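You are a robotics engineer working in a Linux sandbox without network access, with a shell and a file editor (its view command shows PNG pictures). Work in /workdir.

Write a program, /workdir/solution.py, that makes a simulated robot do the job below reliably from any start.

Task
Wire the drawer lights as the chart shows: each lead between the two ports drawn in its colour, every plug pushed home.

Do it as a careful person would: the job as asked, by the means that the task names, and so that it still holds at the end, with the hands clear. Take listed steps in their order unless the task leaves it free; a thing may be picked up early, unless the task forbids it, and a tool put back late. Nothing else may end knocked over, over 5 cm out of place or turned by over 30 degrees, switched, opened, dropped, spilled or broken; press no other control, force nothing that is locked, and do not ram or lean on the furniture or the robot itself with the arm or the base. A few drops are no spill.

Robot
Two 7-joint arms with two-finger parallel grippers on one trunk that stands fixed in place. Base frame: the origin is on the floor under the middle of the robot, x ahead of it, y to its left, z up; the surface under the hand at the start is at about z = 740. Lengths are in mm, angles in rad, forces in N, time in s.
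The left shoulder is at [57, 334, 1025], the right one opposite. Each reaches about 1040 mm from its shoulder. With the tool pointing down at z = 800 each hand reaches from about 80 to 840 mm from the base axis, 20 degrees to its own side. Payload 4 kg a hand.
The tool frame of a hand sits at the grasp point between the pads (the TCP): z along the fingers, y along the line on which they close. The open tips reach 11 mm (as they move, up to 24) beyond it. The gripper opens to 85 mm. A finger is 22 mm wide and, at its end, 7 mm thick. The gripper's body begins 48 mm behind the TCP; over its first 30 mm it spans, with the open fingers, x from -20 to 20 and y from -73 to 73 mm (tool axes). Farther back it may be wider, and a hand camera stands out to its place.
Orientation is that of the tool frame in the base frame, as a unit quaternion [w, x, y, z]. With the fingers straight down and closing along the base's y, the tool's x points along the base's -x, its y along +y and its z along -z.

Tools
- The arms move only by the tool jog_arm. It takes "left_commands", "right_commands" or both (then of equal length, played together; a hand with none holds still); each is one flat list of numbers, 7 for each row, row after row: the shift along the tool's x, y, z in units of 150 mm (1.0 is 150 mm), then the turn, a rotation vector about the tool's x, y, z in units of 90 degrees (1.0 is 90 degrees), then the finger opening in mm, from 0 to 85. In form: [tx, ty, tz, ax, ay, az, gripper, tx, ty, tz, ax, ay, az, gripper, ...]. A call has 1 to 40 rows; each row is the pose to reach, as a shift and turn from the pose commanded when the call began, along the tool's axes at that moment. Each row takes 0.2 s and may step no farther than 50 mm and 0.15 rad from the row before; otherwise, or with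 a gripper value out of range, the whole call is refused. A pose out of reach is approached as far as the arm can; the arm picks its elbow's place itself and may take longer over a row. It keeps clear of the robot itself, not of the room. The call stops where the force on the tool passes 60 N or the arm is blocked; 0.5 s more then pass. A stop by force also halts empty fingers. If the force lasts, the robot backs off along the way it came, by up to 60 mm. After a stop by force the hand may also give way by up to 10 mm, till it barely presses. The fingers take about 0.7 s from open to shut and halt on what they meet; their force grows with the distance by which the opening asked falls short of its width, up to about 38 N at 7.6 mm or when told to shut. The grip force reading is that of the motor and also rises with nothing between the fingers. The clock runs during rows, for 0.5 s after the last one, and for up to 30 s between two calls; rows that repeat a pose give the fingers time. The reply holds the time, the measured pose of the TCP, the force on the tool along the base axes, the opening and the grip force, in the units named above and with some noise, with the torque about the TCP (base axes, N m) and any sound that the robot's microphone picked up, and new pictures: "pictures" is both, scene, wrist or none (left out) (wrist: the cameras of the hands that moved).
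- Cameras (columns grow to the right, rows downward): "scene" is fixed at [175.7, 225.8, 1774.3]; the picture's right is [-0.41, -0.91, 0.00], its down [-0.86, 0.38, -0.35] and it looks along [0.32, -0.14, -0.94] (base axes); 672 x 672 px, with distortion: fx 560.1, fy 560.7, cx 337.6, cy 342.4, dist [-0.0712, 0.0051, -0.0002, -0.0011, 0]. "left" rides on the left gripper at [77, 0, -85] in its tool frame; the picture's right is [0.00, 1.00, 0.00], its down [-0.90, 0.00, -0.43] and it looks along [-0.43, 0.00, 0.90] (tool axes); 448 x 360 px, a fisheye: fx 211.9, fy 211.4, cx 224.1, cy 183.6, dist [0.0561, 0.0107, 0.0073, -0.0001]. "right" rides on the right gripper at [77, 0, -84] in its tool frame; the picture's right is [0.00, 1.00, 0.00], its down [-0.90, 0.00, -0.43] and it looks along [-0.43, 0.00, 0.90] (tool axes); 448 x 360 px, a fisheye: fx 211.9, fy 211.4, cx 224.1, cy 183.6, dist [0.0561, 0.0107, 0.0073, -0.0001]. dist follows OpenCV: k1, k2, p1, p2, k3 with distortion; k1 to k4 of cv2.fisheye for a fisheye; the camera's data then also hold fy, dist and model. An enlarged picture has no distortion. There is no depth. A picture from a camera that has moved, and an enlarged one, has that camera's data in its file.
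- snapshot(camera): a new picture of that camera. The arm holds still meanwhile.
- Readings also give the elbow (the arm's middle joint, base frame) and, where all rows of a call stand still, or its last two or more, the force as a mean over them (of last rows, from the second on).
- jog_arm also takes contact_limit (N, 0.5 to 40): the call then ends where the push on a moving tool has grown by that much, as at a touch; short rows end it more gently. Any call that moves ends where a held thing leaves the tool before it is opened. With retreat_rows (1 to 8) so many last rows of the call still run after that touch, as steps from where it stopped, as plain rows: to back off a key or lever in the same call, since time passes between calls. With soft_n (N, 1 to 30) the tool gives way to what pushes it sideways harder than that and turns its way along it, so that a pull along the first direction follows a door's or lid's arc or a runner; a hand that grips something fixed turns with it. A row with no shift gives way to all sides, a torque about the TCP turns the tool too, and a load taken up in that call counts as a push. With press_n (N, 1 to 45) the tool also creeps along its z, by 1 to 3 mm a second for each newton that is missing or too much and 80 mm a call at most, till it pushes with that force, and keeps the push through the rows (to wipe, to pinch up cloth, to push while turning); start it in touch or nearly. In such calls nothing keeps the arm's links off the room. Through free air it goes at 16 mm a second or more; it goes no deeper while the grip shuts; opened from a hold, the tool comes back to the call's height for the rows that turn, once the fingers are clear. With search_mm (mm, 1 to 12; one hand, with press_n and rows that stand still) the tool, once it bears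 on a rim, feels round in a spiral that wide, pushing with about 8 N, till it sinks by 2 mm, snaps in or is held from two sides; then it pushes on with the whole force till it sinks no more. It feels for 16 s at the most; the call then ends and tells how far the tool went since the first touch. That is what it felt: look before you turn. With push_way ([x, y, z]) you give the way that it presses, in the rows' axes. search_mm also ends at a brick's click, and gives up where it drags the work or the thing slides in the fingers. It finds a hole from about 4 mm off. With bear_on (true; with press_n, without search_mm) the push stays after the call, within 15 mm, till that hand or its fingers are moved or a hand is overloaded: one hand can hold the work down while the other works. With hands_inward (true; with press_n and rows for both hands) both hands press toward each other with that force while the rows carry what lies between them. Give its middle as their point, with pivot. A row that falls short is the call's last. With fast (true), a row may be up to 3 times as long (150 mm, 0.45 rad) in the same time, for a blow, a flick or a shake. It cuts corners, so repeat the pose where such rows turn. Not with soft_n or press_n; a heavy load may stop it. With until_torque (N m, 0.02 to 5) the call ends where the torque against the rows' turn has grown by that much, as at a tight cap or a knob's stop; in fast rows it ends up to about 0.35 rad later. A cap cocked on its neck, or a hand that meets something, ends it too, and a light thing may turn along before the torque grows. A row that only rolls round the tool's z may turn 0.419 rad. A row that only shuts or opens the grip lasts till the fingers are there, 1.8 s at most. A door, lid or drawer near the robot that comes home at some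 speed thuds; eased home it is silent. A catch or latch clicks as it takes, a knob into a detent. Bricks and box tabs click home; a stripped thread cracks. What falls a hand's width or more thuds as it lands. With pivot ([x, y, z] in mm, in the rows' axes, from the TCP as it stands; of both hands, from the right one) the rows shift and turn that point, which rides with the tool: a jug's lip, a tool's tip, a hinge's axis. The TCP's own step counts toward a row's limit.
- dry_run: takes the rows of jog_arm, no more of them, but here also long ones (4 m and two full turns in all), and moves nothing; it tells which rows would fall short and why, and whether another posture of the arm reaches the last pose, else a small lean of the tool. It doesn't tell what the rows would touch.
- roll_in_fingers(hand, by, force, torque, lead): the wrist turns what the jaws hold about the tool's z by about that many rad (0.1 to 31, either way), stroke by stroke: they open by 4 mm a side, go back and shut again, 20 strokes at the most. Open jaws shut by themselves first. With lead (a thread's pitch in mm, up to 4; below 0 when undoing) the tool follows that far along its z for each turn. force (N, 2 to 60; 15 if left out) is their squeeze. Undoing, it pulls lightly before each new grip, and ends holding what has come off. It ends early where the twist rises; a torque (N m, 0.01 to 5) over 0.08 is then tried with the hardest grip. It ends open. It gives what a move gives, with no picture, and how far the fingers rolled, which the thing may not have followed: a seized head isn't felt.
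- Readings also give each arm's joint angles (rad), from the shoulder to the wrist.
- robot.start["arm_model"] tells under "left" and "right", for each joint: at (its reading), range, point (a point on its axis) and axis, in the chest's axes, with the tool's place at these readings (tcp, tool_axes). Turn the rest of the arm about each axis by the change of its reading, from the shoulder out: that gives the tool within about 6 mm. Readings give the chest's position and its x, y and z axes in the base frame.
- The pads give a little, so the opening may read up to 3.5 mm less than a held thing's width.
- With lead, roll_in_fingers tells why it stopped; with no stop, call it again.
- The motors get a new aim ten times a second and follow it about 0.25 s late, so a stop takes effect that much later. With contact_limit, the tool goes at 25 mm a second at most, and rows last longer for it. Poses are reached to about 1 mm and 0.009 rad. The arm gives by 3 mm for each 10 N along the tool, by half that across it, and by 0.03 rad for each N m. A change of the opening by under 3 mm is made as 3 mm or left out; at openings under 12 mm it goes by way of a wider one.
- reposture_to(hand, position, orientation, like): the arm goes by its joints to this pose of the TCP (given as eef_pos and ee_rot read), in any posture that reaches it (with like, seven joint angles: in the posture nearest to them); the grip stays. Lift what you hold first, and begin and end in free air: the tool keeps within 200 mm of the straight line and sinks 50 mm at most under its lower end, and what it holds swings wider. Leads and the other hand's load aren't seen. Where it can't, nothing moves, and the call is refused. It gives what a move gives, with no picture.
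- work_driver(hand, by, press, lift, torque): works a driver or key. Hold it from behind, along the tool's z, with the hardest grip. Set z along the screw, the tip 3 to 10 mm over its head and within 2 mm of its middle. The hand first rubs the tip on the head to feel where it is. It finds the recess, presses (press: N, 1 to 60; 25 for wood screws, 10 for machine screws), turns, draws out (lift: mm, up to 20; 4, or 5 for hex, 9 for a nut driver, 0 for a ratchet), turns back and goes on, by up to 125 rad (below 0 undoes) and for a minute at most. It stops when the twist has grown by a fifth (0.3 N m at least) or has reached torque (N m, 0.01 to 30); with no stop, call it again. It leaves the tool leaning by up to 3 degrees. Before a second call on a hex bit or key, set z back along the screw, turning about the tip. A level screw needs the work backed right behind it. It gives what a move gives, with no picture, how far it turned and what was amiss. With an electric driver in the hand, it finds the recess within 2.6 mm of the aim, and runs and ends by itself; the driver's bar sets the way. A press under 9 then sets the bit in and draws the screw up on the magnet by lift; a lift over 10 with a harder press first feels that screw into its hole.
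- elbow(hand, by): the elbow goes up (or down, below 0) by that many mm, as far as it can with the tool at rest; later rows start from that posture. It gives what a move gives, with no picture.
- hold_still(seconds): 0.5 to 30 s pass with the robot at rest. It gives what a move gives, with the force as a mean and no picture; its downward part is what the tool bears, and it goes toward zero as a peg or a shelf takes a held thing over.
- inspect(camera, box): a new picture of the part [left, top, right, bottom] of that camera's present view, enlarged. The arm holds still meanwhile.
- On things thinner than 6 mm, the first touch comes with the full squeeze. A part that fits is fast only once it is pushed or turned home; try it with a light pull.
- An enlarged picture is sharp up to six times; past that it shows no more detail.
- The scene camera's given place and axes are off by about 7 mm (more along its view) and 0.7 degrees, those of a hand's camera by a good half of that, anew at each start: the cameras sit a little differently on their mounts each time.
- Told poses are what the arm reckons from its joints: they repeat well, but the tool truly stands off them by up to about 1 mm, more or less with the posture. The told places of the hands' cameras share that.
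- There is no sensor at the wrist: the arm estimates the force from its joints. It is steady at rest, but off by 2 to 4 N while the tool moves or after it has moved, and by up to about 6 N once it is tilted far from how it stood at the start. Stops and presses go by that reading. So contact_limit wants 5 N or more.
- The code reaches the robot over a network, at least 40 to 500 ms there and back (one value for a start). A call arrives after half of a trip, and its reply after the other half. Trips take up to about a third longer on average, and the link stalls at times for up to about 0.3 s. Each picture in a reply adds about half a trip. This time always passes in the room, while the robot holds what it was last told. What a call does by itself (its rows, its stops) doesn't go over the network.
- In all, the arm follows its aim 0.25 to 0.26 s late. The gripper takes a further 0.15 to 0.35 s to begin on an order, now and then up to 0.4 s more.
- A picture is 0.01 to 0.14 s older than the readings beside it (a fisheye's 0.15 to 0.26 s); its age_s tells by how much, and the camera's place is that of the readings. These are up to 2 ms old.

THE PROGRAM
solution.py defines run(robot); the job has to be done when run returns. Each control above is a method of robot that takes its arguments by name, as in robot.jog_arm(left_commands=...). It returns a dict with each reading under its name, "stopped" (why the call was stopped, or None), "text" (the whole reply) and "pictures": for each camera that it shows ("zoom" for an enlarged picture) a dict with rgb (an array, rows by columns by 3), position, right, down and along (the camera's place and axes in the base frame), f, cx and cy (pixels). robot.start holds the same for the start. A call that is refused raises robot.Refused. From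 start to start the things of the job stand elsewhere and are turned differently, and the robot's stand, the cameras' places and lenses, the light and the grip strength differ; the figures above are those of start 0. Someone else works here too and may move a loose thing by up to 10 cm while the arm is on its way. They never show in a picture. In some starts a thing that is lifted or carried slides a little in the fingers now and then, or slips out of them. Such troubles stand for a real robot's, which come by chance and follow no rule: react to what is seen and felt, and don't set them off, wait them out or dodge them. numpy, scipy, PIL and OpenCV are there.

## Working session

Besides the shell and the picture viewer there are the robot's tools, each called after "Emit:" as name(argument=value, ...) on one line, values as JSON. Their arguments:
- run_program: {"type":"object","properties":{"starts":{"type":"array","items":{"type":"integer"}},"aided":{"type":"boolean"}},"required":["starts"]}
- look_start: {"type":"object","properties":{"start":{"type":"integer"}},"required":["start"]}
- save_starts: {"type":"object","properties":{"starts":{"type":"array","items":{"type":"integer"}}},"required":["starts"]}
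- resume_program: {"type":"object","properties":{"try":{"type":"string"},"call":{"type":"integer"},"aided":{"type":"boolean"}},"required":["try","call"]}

Start 0 reads:
clock: 0.0
left_eef_pos: [527.2, 312.2, 1053.5]
left_ee_rot: [0.0, 0.001, 1.0, 0.001]
left_contact_force: [0.0, 0.0, 0.0]
left_wrist_torque: [0.0, 0.0, 0.0]
left_opening: 85.0
left_grasp_force: 0.0
left_joint angles: [-0.625, 0.71, -1.337, 1.326, 0.691, 1.607, 2.531]
left_elbow: [273.1, 496.1, 1348.1]
right_eef_pos: [520.8, -155.6, 1033.8]
right_ee_rot: [0.0, 0.002, 1.0, 0.0]
right_contact_force: [0.0, 0.0, 0.0]
right_wrist_torque: [0.0, 0.0, 0.0]
right_opening: 85.0
right_grasp_force: 0.1
right_joint angles: [-0.051, 0.55, -0.723, 1.292, 0.358, 1.429, 2.492]
right_elbow: [276.0, -348.1, 1386.1]
chest position: [0.1, -0.0, 1024.8]
chest axes: [[1.0, -0.0004, 0.0], [0.0004, 1.0, 0.0], [0.0, 0.0, 1.0]]
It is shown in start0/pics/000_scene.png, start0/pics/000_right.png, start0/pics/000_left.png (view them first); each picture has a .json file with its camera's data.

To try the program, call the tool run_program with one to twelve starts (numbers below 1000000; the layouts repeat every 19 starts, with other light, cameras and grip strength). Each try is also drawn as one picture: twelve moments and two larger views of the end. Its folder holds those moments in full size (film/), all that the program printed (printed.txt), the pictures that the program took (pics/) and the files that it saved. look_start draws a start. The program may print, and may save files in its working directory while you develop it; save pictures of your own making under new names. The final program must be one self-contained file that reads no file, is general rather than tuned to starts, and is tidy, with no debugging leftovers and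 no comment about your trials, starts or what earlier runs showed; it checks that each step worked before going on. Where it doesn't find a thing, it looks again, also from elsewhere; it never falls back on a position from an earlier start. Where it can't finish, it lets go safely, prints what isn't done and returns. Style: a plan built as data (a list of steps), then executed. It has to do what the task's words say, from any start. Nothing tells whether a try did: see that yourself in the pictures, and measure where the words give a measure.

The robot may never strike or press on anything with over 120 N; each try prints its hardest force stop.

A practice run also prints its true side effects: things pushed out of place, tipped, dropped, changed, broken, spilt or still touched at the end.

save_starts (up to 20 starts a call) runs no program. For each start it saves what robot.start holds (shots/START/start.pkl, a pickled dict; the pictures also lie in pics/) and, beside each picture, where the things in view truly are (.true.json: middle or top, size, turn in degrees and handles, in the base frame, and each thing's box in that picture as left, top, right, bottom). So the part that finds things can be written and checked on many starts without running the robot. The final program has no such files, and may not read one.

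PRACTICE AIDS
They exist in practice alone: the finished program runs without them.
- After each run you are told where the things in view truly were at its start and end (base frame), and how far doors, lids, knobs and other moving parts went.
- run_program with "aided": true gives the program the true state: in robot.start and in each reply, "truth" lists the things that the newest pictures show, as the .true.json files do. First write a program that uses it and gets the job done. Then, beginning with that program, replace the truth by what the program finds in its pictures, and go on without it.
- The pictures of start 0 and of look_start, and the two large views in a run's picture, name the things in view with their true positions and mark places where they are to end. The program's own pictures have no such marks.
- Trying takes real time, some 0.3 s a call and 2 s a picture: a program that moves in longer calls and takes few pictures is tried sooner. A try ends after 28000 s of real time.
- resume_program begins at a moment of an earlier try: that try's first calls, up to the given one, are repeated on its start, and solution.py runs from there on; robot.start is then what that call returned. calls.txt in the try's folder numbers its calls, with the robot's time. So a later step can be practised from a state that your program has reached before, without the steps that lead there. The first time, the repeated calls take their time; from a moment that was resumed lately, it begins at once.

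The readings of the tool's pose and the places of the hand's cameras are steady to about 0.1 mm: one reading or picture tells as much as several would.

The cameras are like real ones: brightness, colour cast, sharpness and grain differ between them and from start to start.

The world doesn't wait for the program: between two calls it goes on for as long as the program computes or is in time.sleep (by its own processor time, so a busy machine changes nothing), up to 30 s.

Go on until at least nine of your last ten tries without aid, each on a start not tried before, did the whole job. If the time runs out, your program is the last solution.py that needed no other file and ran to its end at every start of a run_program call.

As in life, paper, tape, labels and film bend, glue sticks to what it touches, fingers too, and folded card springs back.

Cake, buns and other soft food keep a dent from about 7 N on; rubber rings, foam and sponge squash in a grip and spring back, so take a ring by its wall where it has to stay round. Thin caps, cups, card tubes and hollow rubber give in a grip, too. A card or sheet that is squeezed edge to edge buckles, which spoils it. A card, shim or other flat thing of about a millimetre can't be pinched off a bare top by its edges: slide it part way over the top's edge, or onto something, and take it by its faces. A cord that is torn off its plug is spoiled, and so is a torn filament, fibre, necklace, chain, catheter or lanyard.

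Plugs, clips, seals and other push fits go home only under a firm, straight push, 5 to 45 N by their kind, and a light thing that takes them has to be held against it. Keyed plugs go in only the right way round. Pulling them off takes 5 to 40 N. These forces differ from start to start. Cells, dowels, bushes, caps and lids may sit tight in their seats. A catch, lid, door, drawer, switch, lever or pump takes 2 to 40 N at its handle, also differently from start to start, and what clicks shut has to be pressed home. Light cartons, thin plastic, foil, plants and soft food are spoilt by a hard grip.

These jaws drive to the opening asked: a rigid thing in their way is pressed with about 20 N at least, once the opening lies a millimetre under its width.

```bash
cd /workdir; ls -laR . | head -50; cat start0/pics/*.json; nproc; free -g; python3 -c "import cv2, scipy, numpy; print(cv2.__version__, scipy.__version__, numpy.__version__)"; pip list 2>/dev/null
```

```text
.:
total 16
drwxr-xr-x  4 agent agent 4096 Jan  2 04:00 .
drwxr-xr-x 22 root  root  4096 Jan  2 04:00 ..
drwxr-xr-x  2 agent agent 4096 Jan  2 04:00 pics
drwxr-xr-x  3 agent agent 4096 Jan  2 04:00 start0

./pics:
total 8
drwxr-xr-x 2 agent agent 4096 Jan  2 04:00 .
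drwxr-xr-x 4 agent agent 4096 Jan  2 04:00 ..

./start0:
total 12
drwxr-xr-x 3 agent agent 4096 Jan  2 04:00 .
drwxr-xr-x 4 agent agent 4096 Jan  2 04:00 ..
drwxr-xr-x 2 agent agent 4096 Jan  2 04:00 pics

./start0/pics:
total 1064
drwxr-xr-x 2 agent agent   4096 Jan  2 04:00 .
drwxr-xr-x 3 agent agent   4096 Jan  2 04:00 ..
-rw-r--r-- 1 agent agent    271 Jan  1  1970 000_left.json
-rw-r--r-- 1 agent agent 279316 Jan  1  1970 000_left.png
-rw-r--r-- 1 agent agent    272 Jan  1  1970 000_right.json
-rw-r--r-- 1 agent agent 219486 Jan  1  1970 000_right.png
-rw-r--r-- 1 agent agent    275 Jan  1  1970 000_scene.json
-rw-r--r-- 1 agent agent 564234 Jan  1  1970 000_scene.png
{"position": [450.6, 312.1, 1137.5], "right": [0.0009, 1.0, -0.0001], "down": [0.9027, -0.0007, 0.4303], "along": [0.4303, -0.0004, -0.9027], "f": 211.9, "cx": 224.1, "cy": 183.6, "fy": 211.4, "dist": [0.0561, 0.0107, 0.0073, -0.0001], "model": "fisheye", "age_s": 0.235}{"position": [444.9, -155.7, 1118.4], "right": [0.0025, 1.0, -0.0028], "down": [0.9027, -0.0011, 0.4303], "along": [0.4303, -0.0036, -0.9027], "f": 211.9, "cx": 224.1, "cy": 183.6, "fy": 211.4, "dist": [0.0561, 0.0107, 0.0073, -0.0001], "model": "fisheye", "age_s": 0.194}{"position": [175.7, 225.8, 1774.3], "right": [-0.408, -0.913, 0.0], "down": [-0.8552, 0.3822, -0.3501], "along": [0.3197, -0.1429, -0.9367], "f": 560.1, "cx": 337.6, "cy": 342.4, "fy": 560.7, "dist": [-0.0712, 0.0051, -0.0002, -0.0011, 0], "model": "radial", "age_s": 0.027}2
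               total        used        free      shared  buff/cache   available
Mem:               3           0           3           0           0           3
Swap:              0           0           0
4.12.0 1.16.1 2.3.5
```

View /workdir/start0/pics/000_scene.png

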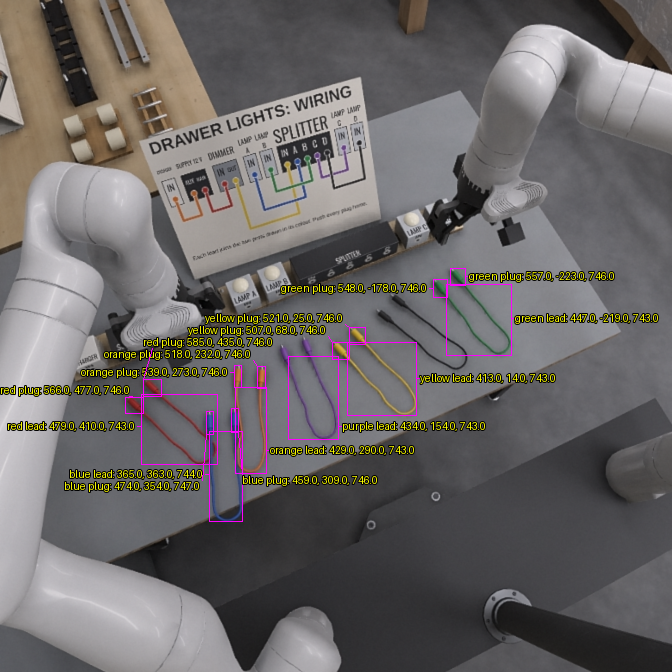

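View /workdir/start0/pics/000_right.png

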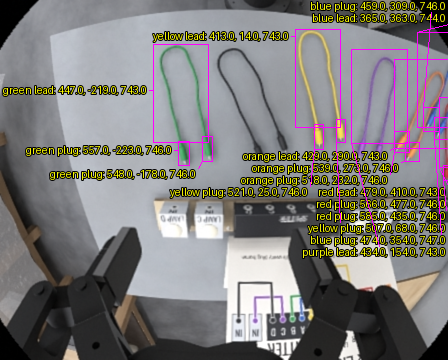

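View /workdir/start0/pics/000_left.png

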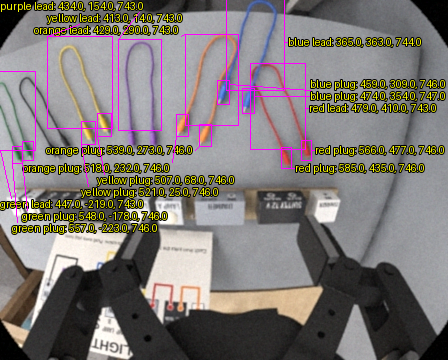

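Emit:
save_starts(starts=[0,1,2,3,4,5,6,7,8,9,10,11,12,13,14,15,16,17,18])

```text
shots/0: start.pkl, pics/000_scene.true.json, pics/000_right.true.json, pics/000_left.true.json
shots/1: start.pkl, pics/000_scene.true.json, pics/000_right.true.json, pics/000_left.true.json
shots/2: start.pkl, pics/000_scene.true.json, pics/000_right.true.json, pics/000_left.true.json
shots/3: start.pkl, pics/000_scene.true.json, pics/000_right.true.json, pics/000_left.true.json
shots/4: start.pkl, pics/000_scene.true.json, pics/000_right.true.json, pics/000_left.true.json
shots/5: start.pkl, pics/000_scene.true.json, pics/000_right.true.json, pics/000_left.true.json
shots/6: start.pkl, pics/000_scene.true.json, pics/000_right.true.json, pics/000_left.true.json
shots/7: start.pkl, pics/000_scene.true.json, pics/000_right.true.json, pics/000_left.true.json
shots/8: start.pkl, pics/000_scene.true.json, pics/000_right.true.json, pics/000_left.true.json
shots/9: start.pkl, pics/000_scene.true.json, pics/000_right.true.json, pics/000_left.true.json
shots/10: start.pkl, pics/000_scene.true.json, pics/000_right.true.json, pics/000_left.true.json
shots/11: start.pkl, pics/000_scene.true.json, pics/000_right.true.json, pics/000_left.true.json
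shots/12: start.pkl, pics/000_scene.true.json, pics/000_right.true.json, pics/000_left.true.json
shots/13: start.pkl, pics/000_scene.true.json, pics/000_right.true.json, pics/000_left.true.json
shots/14: start.pkl, pics/000_scene.true.json, pics/000_right.true.json, pics/000_left.true.json
shots/15: start.pkl, pics/000_scene.true.json, pics/000_right.true.json, pics/000_left.true.json
shots/16: start.pkl, pics/000_scene.true.json, pics/000_right.true.json, pics/000_left.true.json
shots/17: start.pkl, pics/000_scene.true.json, pics/000_right.true.json, pics/000_left.true.json
shots/18: start.pkl, pics/000_scene.true.json, pics/000_right.true.json, pics/000_left.true.json
```

```bash
cd /workdir; ls shots/0 shots/0/pics; cat shots/0/pics/000_scene.true.json; echo; python3 -c "
import pickle
s=pickle.load(open('shots/0/start.pkl','rb'))
for k,v in s.items():
    if k=='pictures':
        for c,p in v.items(): print(c,{a:(b if a!='rgb' else b.shape) for a,b in p.items()})
    else: print(k,v)
"
```

```text
shots/0:
pics
start.pkl

shots/0/pics:
000_left.json
000_left.png
000_left.true.json
000_right.json
000_right.png
000_right.true.json
000_scene.json
000_scene.png
000_scene.true.json
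{"time_s": 0.0, "things": [{"name": "orange lead", "centre": [429.0, 290.0, 743.0], "corners": [[500.0, 241.0, 746.0], [520.0, 282.0, 746.0], [369.0, 330.0, 742.0], [358.0, 301.0, 742.0]], "top_z": 746.0, "box": [235, 387, 266, 473]}, {"name": "orange plug", "centre": [539.0, 273.0, 746.0], "size": [13.0, 13.0, 46.0], "yaw": -116.0, "tilt": 90, "foot_top_z": [740.0, 753.0], "box": [234, 365, 241, 387]}, {"name": "orange plug", "centre": [518.0, 232.0, 746.0], "size": [13.0, 13.0, 46.0], "yaw": -116.0, "tilt": 90, "foot_top_z": [740.0, 753.0], "box": [257, 366, 265, 388]}, {"name": "red lead", "centre": [479.0, 410.0, 743.0], "corners": [[420.0, 363.0, 742.0], [566.0, 426.0, 746.0], [547.0, 468.0, 746.0], [410.0, 398.0, 742.0]], "top_z": 746.0, "box": [141, 394, 217, 464]}, {"name": "red plug", "centre": [566.0, 477.0, 746.0], "size": [13.0, 13.0, 46.0], "yaw": -64.0, "tilt": 90, "foot_top_z": [740.0, 753.0], "box": [125, 397, 143, 413]}, {"name": "red plug", "centre": [585.0, 435.0, 746.0], "size": [13.0, 13.0, 46.0], "yaw": -65.0, "tilt": 90, "foot_top_z": [740.0, 753.0], "box": [143, 379, 161, 396]}, {"name": "yellow lead", "centre": [413.0, 14.0, 743.0], "corners": [[347.0, -19.0, 742.0], [502.0, 18.0, 746.0], [488.0, 62.0, 746.0], [341.0, 12.0, 742.0]], "top_z": 746.0, "box": [347, 342, 416, 415]}, {"name": "yellow plug", "centre": [507.0, 68.0, 746.0], "size": [13.0, 13.0, 46.0], "yaw": -72.0, "tilt": 90, "foot_top_z": [740.0, 753.0], "box": [332, 342, 349, 359]}, {"name": "yellow plug", "centre": [521.0, 25.0, 746.0], "size": [13.0, 13.0, 46.0], "yaw": -72.0, "tilt": 90, "foot_top_z": [740.0, 753.0], "box": [349, 327, 365, 344]}, {"name": "blue lead", "centre": [365.0, 363.0, 744.0], "corners": [[440.0, 316.0, 746.0], [454.0, 360.0, 748.0], [303.0, 399.0, 742.0], [293.0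, 365.0, 742.0]], "top_z": 748.0, "box": [209, 431, 242, 521]}, {"name": "blue plug", "centre": [474.0, 354.0, 747.0], "size": [13.0, 13.0, 46.0], "yaw": -106.0, "tilt": 88, "foot_top_z": [739.0, 755.0], "box": [206, 411, 213, 434]}, {"name": "blue plug", "centre": [459.0, 309.0, 746.0], "size": [13.0, 13.0, 46.0], "yaw": -110.0, "tilt": 90, "foot_top_z": [740.0, 753.0], "box": [231, 408, 238, 432]}, {"name": "green lead", "centre": [447.0, -219.0, 743.0], "corners": [[384.0, -251.0, 742.0], [536.0, -227.0, 746.0], [528.0, -181.0, 746.0], [375.0, -217.0, 742.0]], "top_z": 746.0, "box": [446, 284, 511, 355]}, {"name": "green plug", "centre": [548.0, -178.0, 746.0], "size": [13.0, 13.0, 46.0], "yaw": -80.0, "tilt": 90, "foot_top_z": [740.0, 753.0], "box": [433, 279, 447, 297]}, {"name": "green plug", "centre": [557.0, -223.0, 746.0], "size": [13.0, 13.0, 46.0], "yaw": -80.0, "tilt": 90, "foot_top_z": [740.0, 753.0], "box": [450, 268, 465, 285]}, {"name": "purple lead", "centre": [434.0, 154.0, 743.0], "corners": [[519.0, 127.0, 746.0], [521.0, 173.0, 746.0], [367.0, 176.0, 742.0], [362.0, 145.0, 742.0]], "top_z": 746.0, "box": [288, 356, 338, 439]}]}
stopped None
text clock: 0.0
left_eef_pos: [527.2, 312.2, 1053.5]
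left_ee_rot: [0.0, 0.001, 1.0, 0.001]
left_contact_force: [0.0, 0.0, 0.0]
left_wrist_torque: [0.0, 0.0, 0.0]
left_opening: 85.0
left_grasp_force: 0.0
left_joint angles: [-0.625, 0.71, -1.337, 1.326, 0.691, 1.607, 2.531]
left_elbow: [273.1, 496.1, 1348.1]
right_eef_pos: [520.8, -155.6, 1033.8]
right_ee_rot: [0.0, 0.002, 1.0, 0.0]
right_contact_force: [0.0, 0.0, 0.0]
right_wrist_torque: [0.0, 0.0, 0.0]
right_opening: 85.0
right_grasp_force: 0.1
right_joint angles: [-0.051, 0.55, -0.723, 1.292, 0.358, 1.429, 2.492]
right_elbow: [276.0, -348.1, 1386.1]
chest position: [0.1, -0.0, 1024.8]
chest axes: [[1.0, -0.0004, 0.0], [0.0004, 1.0, 0.0], [0.0, 0.0, 1.0]]
clock 0.0
left_eef_pos [527.2, 312.2, 1053.5]
left_ee_rot [0.0, 0.001, 1.0, 0.001]
left_contact_force [0.0, 0.0, 0.0]
left_wrist_torque [0.0, 0.0, 0.0]
left_opening 85.0
left_grasp_force 0.0
left_joint angles [-0.625, 0.71, -1.337, 1.326, 0.691, 1.607, 2.531]
left_elbow [273.1, 496.1, 1348.1]
right_eef_pos [520.8, -155.6, 1033.8]
right_ee_rot [0.0, 0.002, 1.0, 0.0]
right_contact_force [0.0, 0.0, 0.0]
right_wrist_torque [0.0, 0.0, 0.0]
right_opening 85.0
right_grasp_force 0.1
right_joint angles [-0.051, 0.55, -0.723, 1.292, 0.358, 1.429, 2.492]
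right_elbow [276.0, -348.1, 1386.1]
chest position [0.1, -0.0, 1024.8]
chest axes [[1.0, -0.0004, 0.0], [0.0004, 1.0, 0.0], [0.0, 0.0, 1.0]]
scene {'position': array([ 175.7,  225.8, 1774.3]), 'right': array([-0.408, -0.913,  0.   ]), 'down': array([-0.8552,  0.3822, -0.3501]), 'along': array([ 0.3197, -0.1429, -0.9367]), 'f': 560.1, 'cx': 337.6, 'cy': 342.4, 'fy': 560.7, 'dist': array([-0.0712,  0.0051, -0.0002, -0.0011,  0.    ]), 'model': 'radial', 'age_s': 0.027, 'rgb': (672, 672, 3)}
right {'position': array([ 444.9, -155.7, 1118.4]), 'right': array([ 0.0025,  1.    , -0.0028]), 'down': array([ 0.9027, -0.0011,  0.4303]), 'along': array([ 0.4303, -0.0036, -0.9027]), 'f': 211.9, 'cx': 224.1, 'cy': 183.6, 'fy': 211.4, 'dist': array([ 0.0561,  0.0107,  0.0073, -0.0001]), 'model': 'fisheye', 'age_s': 0.194, 'rgb': (360, 448, 3)}
left {'position': array([ 450.6,  312.1, 1137.5]), 'right': array([ 9.e-04,  1.e+00, -1.e-04]), 'down': array([ 9.027e-01, -7.000e-04,  4.303e-01]), 'along': array([ 4.303e-01, -4.000e-04, -9.027e-01]), 'f': 211.9, 'cx': 224.1, 'cy': 183.6, 'fy': 211.4, 'dist': array([ 0.0561,  0.0107,  0.0073, -0.0001]), 'model': 'fisheye', 'age_s': 0.235, 'rgb': (360, 448, 3)}
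arm_model {'left': {'at': [-0.62553, 0.71122, -1.33727, 1.3268, 0.69028, 1.60797, 2.53143], 'range': [[-3.05433, 3.05433], [-2.19911, 2.19911], [-3.05433, 3.05433], [0.03491, 2.53073], [-3.05433, 3.05433], [-2.04204, 2.04204], [-3.05433, 3.05433]], 'point': [[60.0, 330.0, -128.4], [56.9, 334.4, 0.0], [164.4, 419.9, 159.4], [272.8, 496.4, 322.8], [440.5, 372.9, 334.5], [527.1, 312.1, 338.3], [527.0, 312.2, 170.9]], 'axis': [[0.0, 0.0, -1.0], [-0.5855, 0.8106, 0.0], [0.5291, 0.3822, 0.7576], [0.462, 0.6192, -0.635], [0.8185, -0.5733, 0.0364], [0.5737, 0.8191, 0.0017], [0.0004, 0.0018, -1.0]], 'slides': [False, False, False, False, False, False, False], 'tcp': [527.1, 312.5, 28.8], 'tool_axes': [[-1.0, 0.0009, -0.0004], [0.0009, 1.0, 0.0018], [0.0004, 0.0018, -1.0]]}, 'right': {'at': [-0.05096, 0.55048, -0.72309, 1.29154, 0.35797, 1.42855, 2.49216], 'range': [[-3.05433, 3.05433], [-2.19911, 2.19911], [-3.05433, 3.05433], [0.03491, 2.53073], [-3.05433, 3.05433], [-2.04204, 2.04204], [-3.05433, 3.05433]], 'point': [[60.0, -330.0, -128.4], [59.7, -335.4, 0.0], [169.3, -347.3, 179.3], [275.9, -348.0, 360.8], [437.2, -218.7, 333.4], [520.7, -155.4, 318.4], [520.7, -155.3, 150.9]], 'axis': [[0.0, 0.0, 1.0], [0.0509, 0.9987, 0.0], [-0.5224, 0.0266, -0.8523], [-0.525, 0.7775, 0.3461], [-0.7899, -0.5966, 0.1421], [-0.6028, 0.7979, -0.0007], [-0.0002, 0.0008, 1.0]], 'slides': [False, False, False, False, False, False, False], 'tcp': [520.7, -155.5, 8.9], 'tool_axes': [[-1.0, 0.0024, -0.0002], [0.0024, 1.0, -0.0008], [0.0002, -0.0008, -1.0]]}}
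```

```bash
cd /workdir; mkdir -p v; cat > mont.py <<'E'
import sys,pickle,numpy as np,cv2
def mont(ims,cols):
    h=max(i.shape[0] for i in ims); w=max(i.shape[1] for i in ims)
    rows=(len(ims)+cols-1)//cols
    o=np.zeros((rows*h,cols*w,3),np.uint8)
    for k,i in enumerate(ims):
        o[k//cols*h:k//cols*h+i.shape[0],k%cols*w:k%cols*w+i.shape[1]]=i
    return o
def save(n,im): cv2.imwrite(n,im[...,::-1])
def load(n): return cv2.imread(n)[...,::-1].copy()
def S(i): return pickle.load(open(f'/workdir/shots/{i}/start.pkl','rb'))
E
python3 -c "
from mont import *
for g in range(4):
    save(f'v/s{g}.png',mont([S(i)['scene']['rgb'] for i in range(g*6,min(19,g*6+6))],3))
"; python3 - <<'E'
import json,glob
for i in range(19):
    names={}
    for c in ['scene','left','right']:
        for t in json.load(open(f'/workdir/shots/{i}/pics/000_{c}.true.json'))['things']:
            names[(t['name'],tuple(t['centre']))]=t
    print(i,sorted(set(n for n,_ in names)))
E
```

```text
0 ['blue lead', 'blue plug', 'green lead', 'green plug', 'orange lead', 'orange plug', 'purple lead', 'red lead', 'red plug', 'yellow lead', 'yellow plug']
1 ['blue lead', 'blue plug', 'green lead', 'green plug', 'orange lead', 'orange plug', 'purple lead', 'red lead', 'red plug', 'yellow lead', 'yellow plug']
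2 ['blue lead', 'blue plug', 'green lead', 'green plug', 'orange lead', 'orange plug', 'purple lead', 'red lead', 'red plug', 'yellow lead', 'yellow plug']
3 ['blue lead', 'blue plug', 'green lead', 'green plug', 'orange lead', 'orange plug', 'purple lead', 'red lead', 'red plug', 'yellow lead', 'yellow plug']
4 ['blue lead', 'blue plug', 'green lead', 'green plug', 'orange lead', 'orange plug', 'purple lead', 'red lead', 'red plug', 'yellow lead', 'yellow plug']
5 ['blue lead', 'blue plug', 'green lead', 'green plug', 'orange lead', 'orange plug', 'purple lead', 'red lead', 'red plug', 'yellow lead', 'yellow plug']
6 ['blue lead', 'blue plug', 'green lead', 'green plug', 'orange lead', 'orange plug', 'purple lead', 'red lead', 'red plug', 'yellow lead', 'yellow plug']
7 ['blue lead', 'blue plug', 'green lead', 'green plug', 'orange lead', 'orange plug', 'purple lead', 'red lead', 'red plug', 'yellow lead', 'yellow plug']
8 ['blue lead', 'blue plug', 'green lead', 'green plug', 'orange lead', 'orange plug', 'purple lead', 'red lead', 'red plug', 'yellow lead', 'yellow plug']
9 ['blue lead', 'blue plug', 'green lead', 'green plug', 'orange lead', 'orange plug', 'purple lead', 'red lead', 'red plug', 'yellow lead', 'yellow plug']
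10 ['blue lead', 'blue plug', 'green lead', 'green plug', 'orange lead', 'orange plug', 'purple lead', 'red lead', 'red plug', 'yellow lead', 'yellow plug']
11 ['blue lead', 'blue plug', 'green lead', 'green plug', 'orange lead', 'orange plug', 'purple lead', 'red lead', 'red plug', 'yellow lead', 'yellow plug']
12 ['blue lead', 'blue plug', 'green lead', 'green plug', 'orange lead', 'orange plug', 'purple lead', 'red lead', 'red plug', 'yellow lead', 'yellow plug']
13 ['blue lead', 'blue plug', 'green lead', 'green plug', 'orange lead', 'orange plug', 'purple lead', 'red lead', 'red plug', 'yellow lead', 'yellow plug']
14 ['blue lead', 'blue plug', 'green lead', 'green plug', 'orange lead', 'orange plug', 'purple lead', 'red lead', 'red plug', 'yellow lead', 'yellow plug']
15 ['blue lead', 'blue plug', 'green lead', 'green plug', 'orange lead', 'orange plug', 'purple lead', 'red lead', 'red plug', 'yellow lead', 'yellow plug']
16 ['blue lead', 'blue plug', 'green lead', 'green plug', 'orange lead', 'orange plug', 'purple lead', 'red lead', 'red plug', 'yellow lead', 'yellow plug']
17 ['blue lead', 'blue plug', 'green lead', 'green plug', 'orange lead', 'orange plug', 'purple lead', 'red lead', 'red plug', 'yellow lead', 'yellow plug']
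18 ['blue lead', 'blue plug', 'green lead', 'green plug', 'orange lead', 'orange plug', 'purple lead', 'red lead', 'red plug', 'yellow lead', 'yellow plug']Traceback (most recent call last):
  File "<string>", line 4, in <module>
    save(f'v/s{g}.png',mont([S(i)['scene']['rgb'] for i in range(g*6,min(19,g*6+6))],3))
                             ~~~~^^^^^^^^^
KeyError: 'scene'
```

View /workdir/v/s0.png

```text
The path /workdir/v/s0.png does not exist. Please provide a valid path.
```

View /workdir/v/s1.png

```text
The path /workdir/v/s1.png does not exist. Please provide a valid path.
```

View /workdir/v/s2.png

```text
The path /workdir/v/s2.png does not exist. Please provide a valid path.
```

```bash
cd /workdir; python3 -c "
from mont import *
for g in range(4):
    save(f'v/s{g}.png',mont([S(i)['pictures']['scene']['rgb'] for i in range(g*6,min(19,g*6+6))],3))
"
```

```text
(no output)
```

View /workdir/v/s0.png

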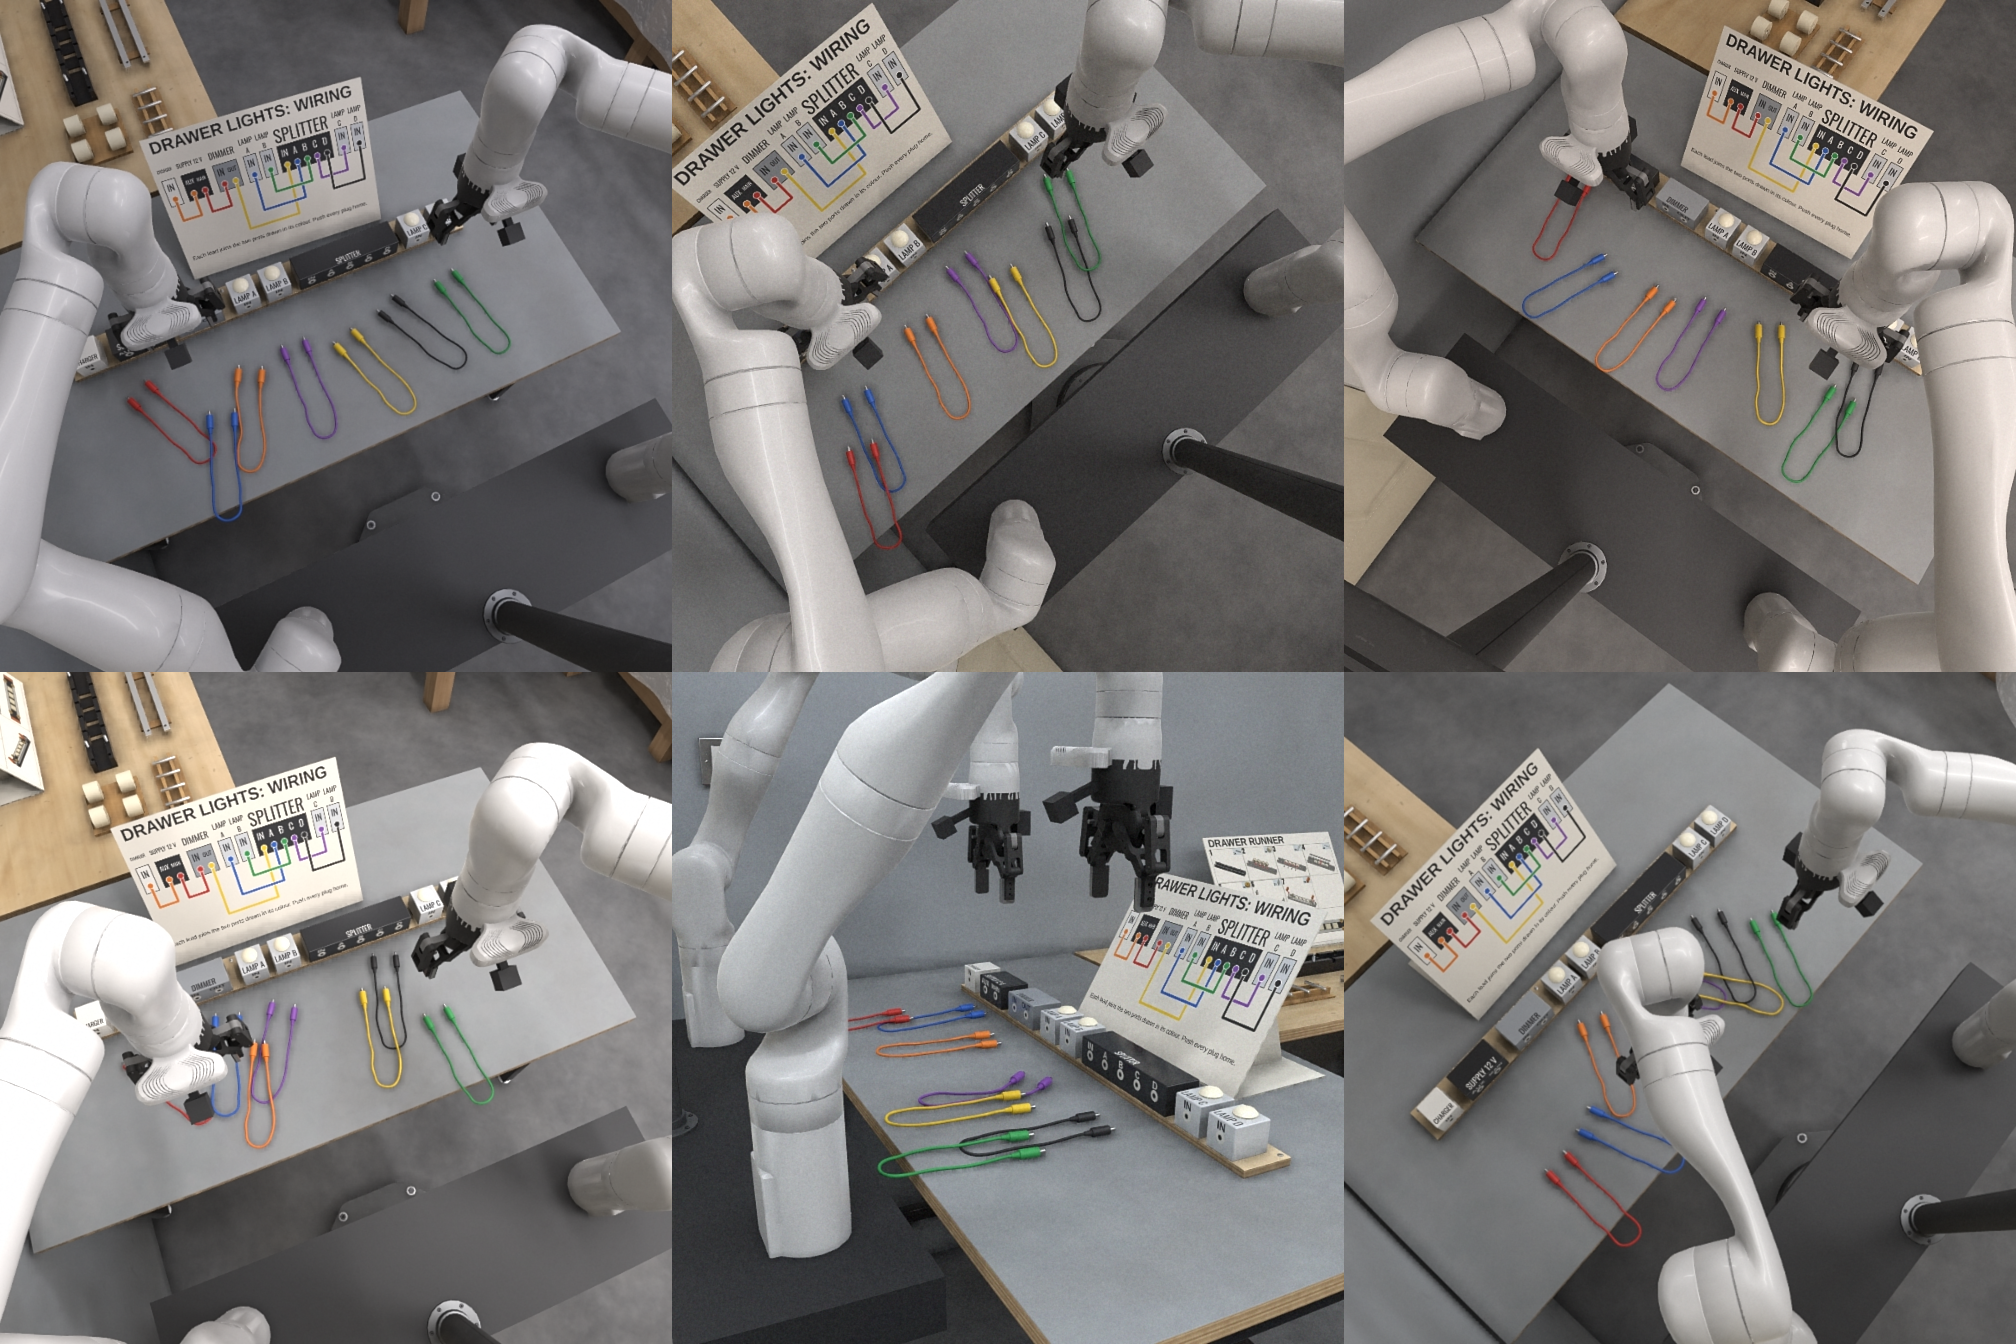

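View /workdir/v/s1.png

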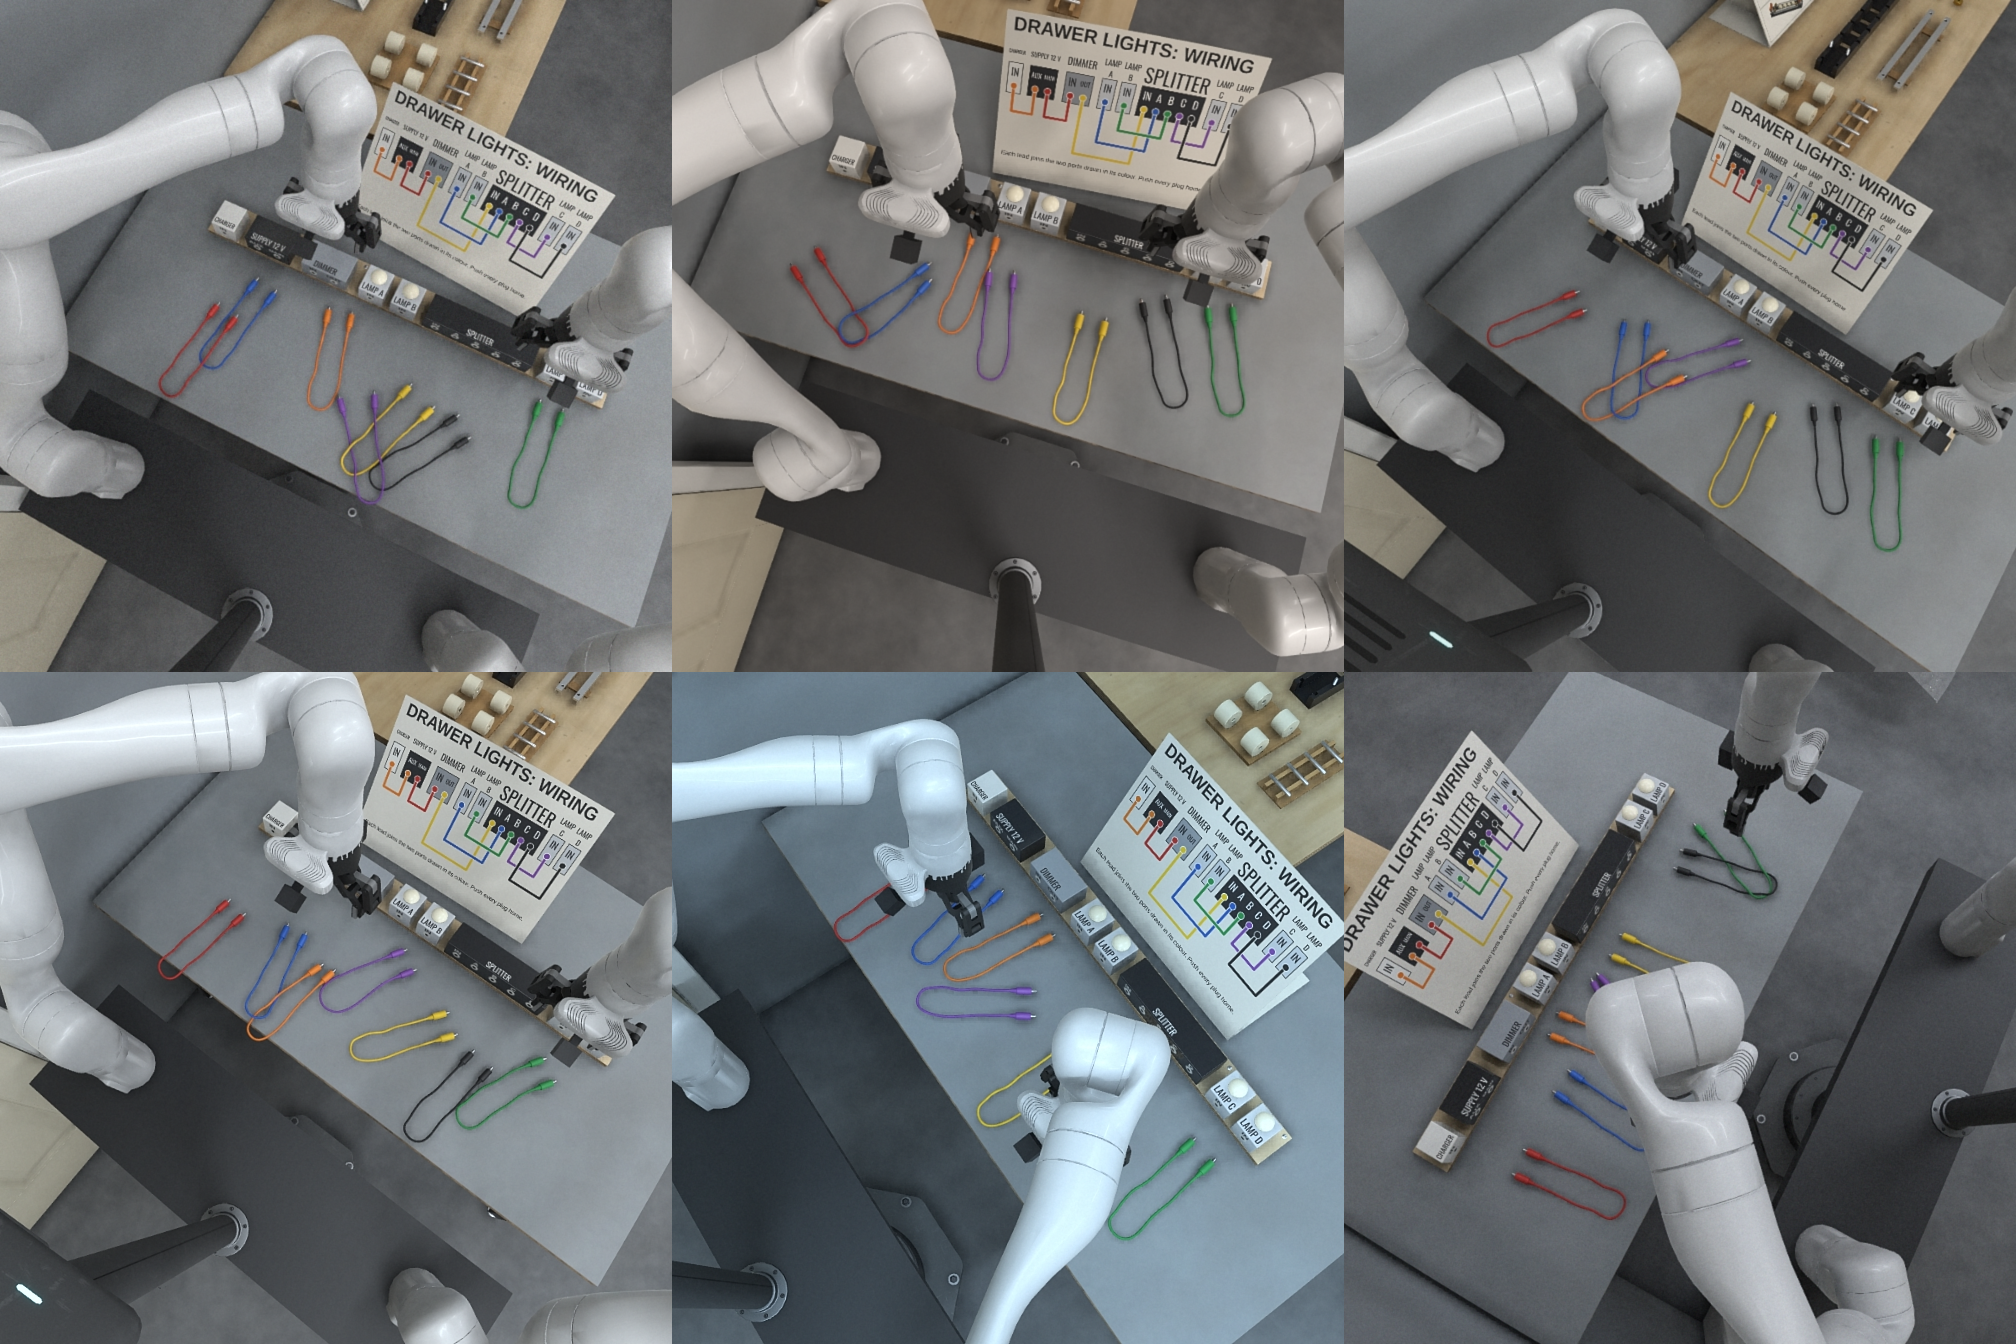

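View /workdir/v/s2.png

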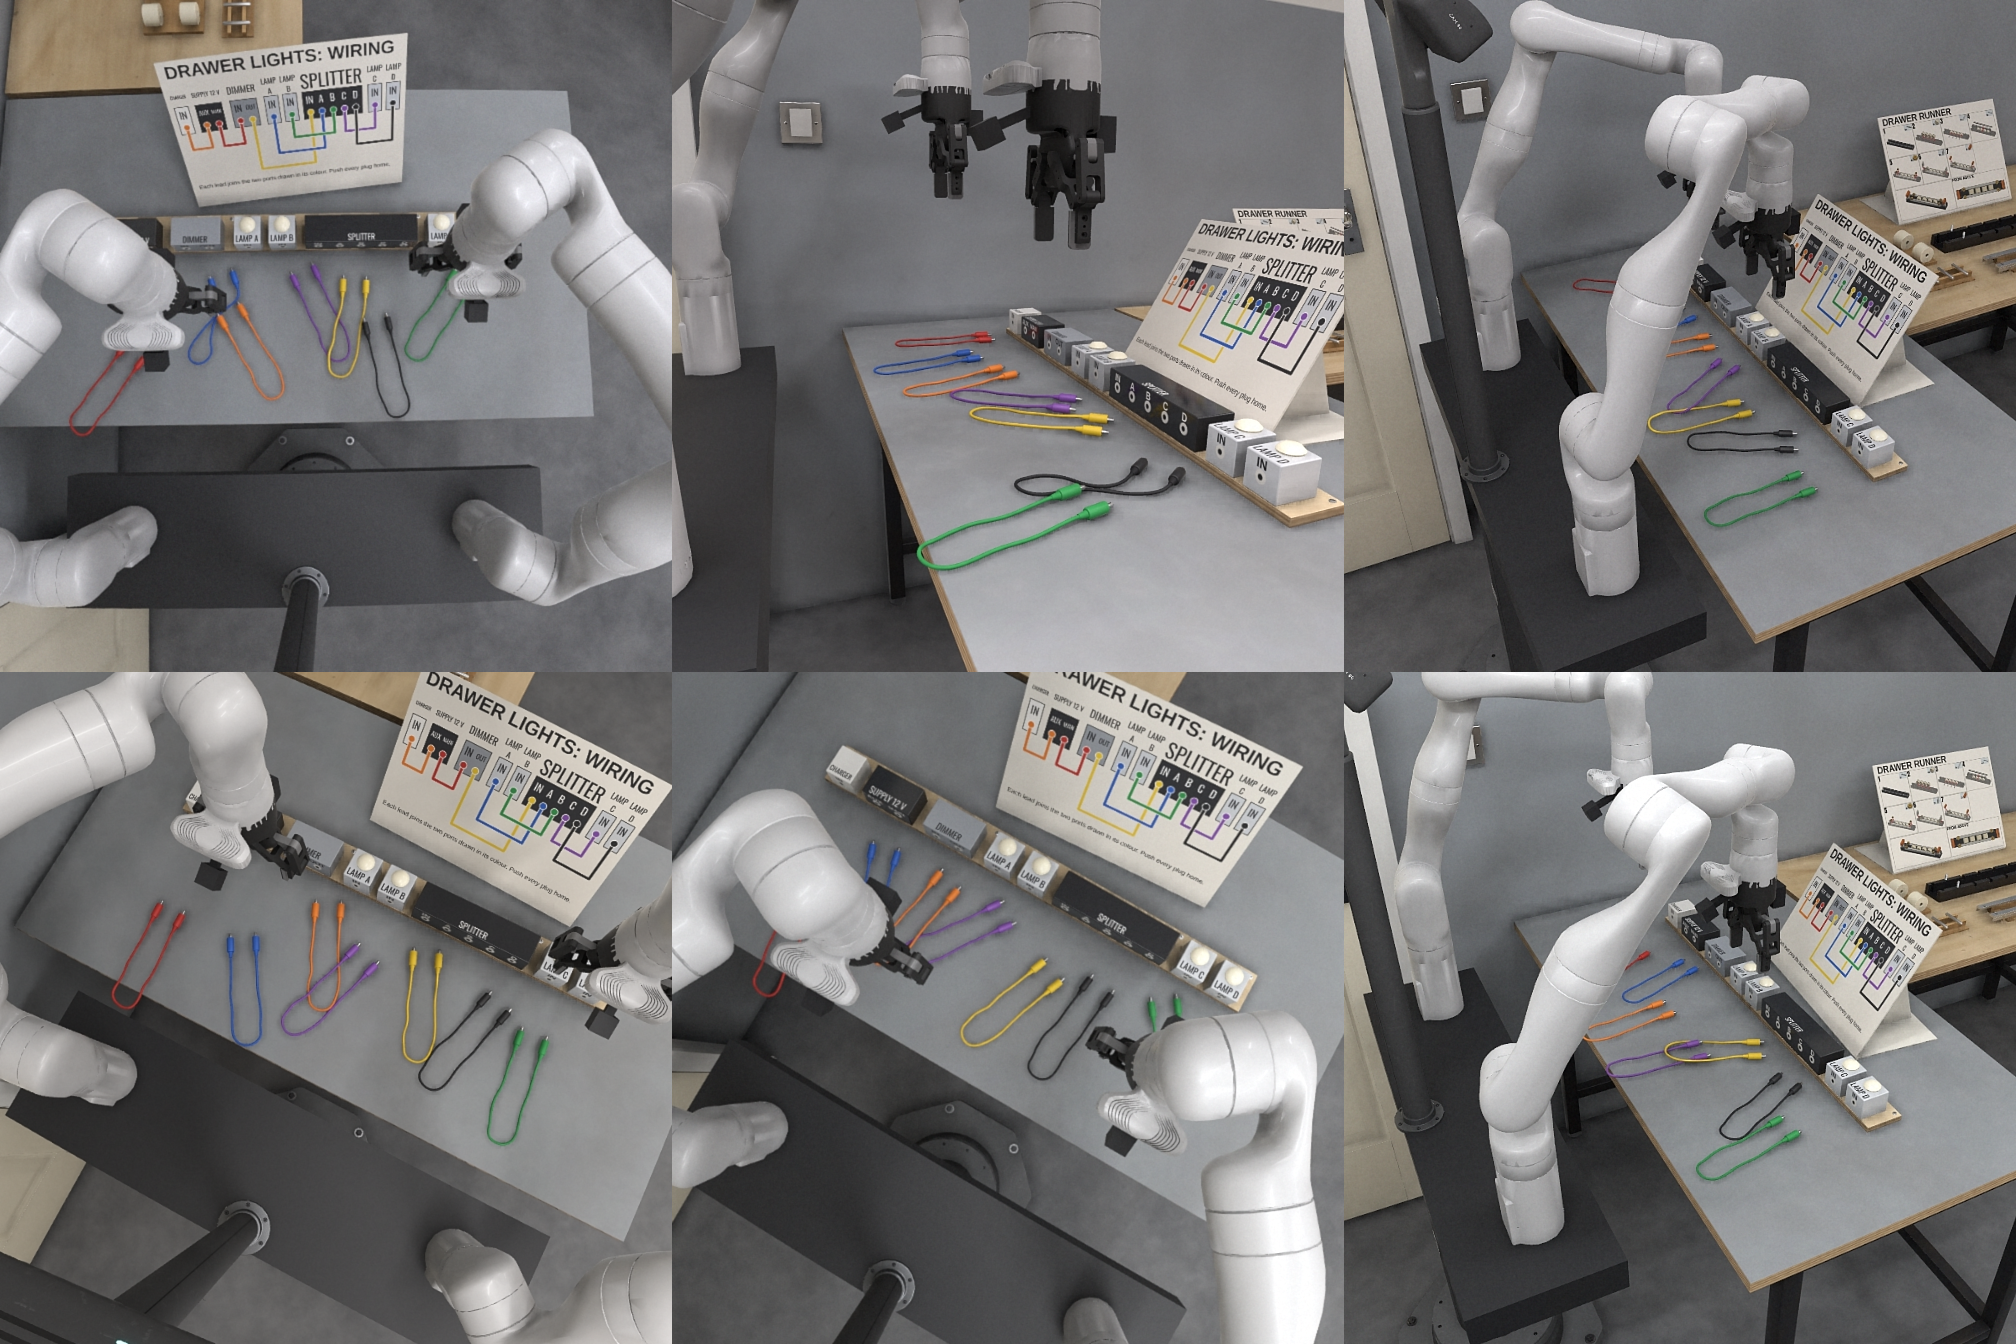

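```bash
cd /workdir; cat > base.py <<'E'
import numpy as np, cv2, pickle, time
from scipy.spatial.transform import Rotation as Rot

def quat_to_mat(q):
    return Rot.from_quat([q[1], q[2], q[3], q[0]]).as_matrix()
def mat_to_quat(R):
    q=Rot.from_matrix(R).as_quat(); return [float(q[3]),float(q[0]),float(q[1]),float(q[2])]
DOWN=np.diag([-1.,1,-1])
def tool(yaw=0,pitch=0):
    # pitch>0: fingers lean forward (+x)
    return Rot.from_euler('z',yaw,degrees=True).as_matrix()@Rot.from_euler('y',-pitch,degrees=True).as_matrix()@DOWN
class Bot:
    def __init__(s,robot):
        s.r=robot; s.last=robot.start; s.grip={h:float(robot.start[h+'_opening']) for h in('left','right')}; s.log=[]
    def pose(s,h):
        return np.array(s.last[h+'_eef_pos'],float),quat_to_mat(s.last[h+'_ee_rot'])
    def rows(s,h,p,R,grip,step=40,turn=0.12,n=None):
        p0,R0=s.pose(h)
        d=R0.T@(np.array(p)-p0); w=Rot.from_matrix(R0.T@R).as_rotvec()
        n=n or max(1,int(np.ceil(max(np.linalg.norm(d)/step,np.linalg.norm(w)/turn))))
        return [list(d*k/n/150)+list(w*k/n/(np.pi/2))+[grip] for k in range(1,n+1)]
    def move(s,h,p,R=None,grip=None,step=40,hold=1,**kw):
        if R is None: R=s.pose(h)[1]
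        if grip is not None: s.grip[h]=grip
        rows=s.rows(h,p,R,s.grip[h],step); rows+= [rows[-1]]*hold
        s.last=s.r.jog_arm(**{h+'_commands':[float(x) for r in rows for x in r]},**kw)
        print(h,'->',np.round(p,1),'at',s.last[h+'_eef_pos'],'F',s.last[h+'_contact_force'],'open',s.last[h+'_opening'],'stop',s.last['stopped'],'t',s.last['clock'])
        return s.last
    def keep(s,tag,pic):
        pic=dict(pic); pic['state']={k:v for k,v in s.last.items() if k not in('pictures',)}
        s.log.append((tag,pic)); return pic
    def snap(s,c,tag=''):
        r=s.r.snapshot(camera=c); return s.keep(tag,r['pictures'][c])
    def zoom(s,c,box,tag=''):
        r=s.r.inspect(camera=c,box=[float(b) for b in box]); return s.keep(tag,r['pictures']['zoom'])
    def dump(s):
        pickle.dump(s.log,open('log.pkl','wb'))
E
cat > e1.py <<'E'
def run(robot):
    b=Bot(robot)
    print(robot.start.get('truth'))
    t=time.time()
    b.move('left',[560,330,860],tool(0,35))
    p=b.snap('left'); print({k:v for k,v in p.items() if k not in('rgb','state')})
    r=robot.inspect(camera='left',box=[112,68,336,292]); print(r['text']); print(r.keys()); p=r['pictures']['zoom']; print({k:(v if k!='rgb' else v.shape) for k,v in p.items()})
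    b.keep('',p)
    p=b.zoom('left',[0,60,448,300]); print({k:(v if k!='rgb' else v.shape) for k,v in p.items() if k!='state'})
    p=b.zoom('left',[187,143,261,217]); print({k:(v if k!='rgb' else v.shape) for k,v in p.items() if k!='state'})
    b.move('right',[560,-80,860],tool(0,35))
    b.snap('right'); b.zoom('right',[112,68,336,292])
    b.move('right',[540,-200,830],tool(10,0))
    b.snap('right'); b.zoom('right',[174,130,274,230])
    b.snap('scene')
    b.dump()
E
cat base.py e1.py > solution.py
```

```text
(no output)
```

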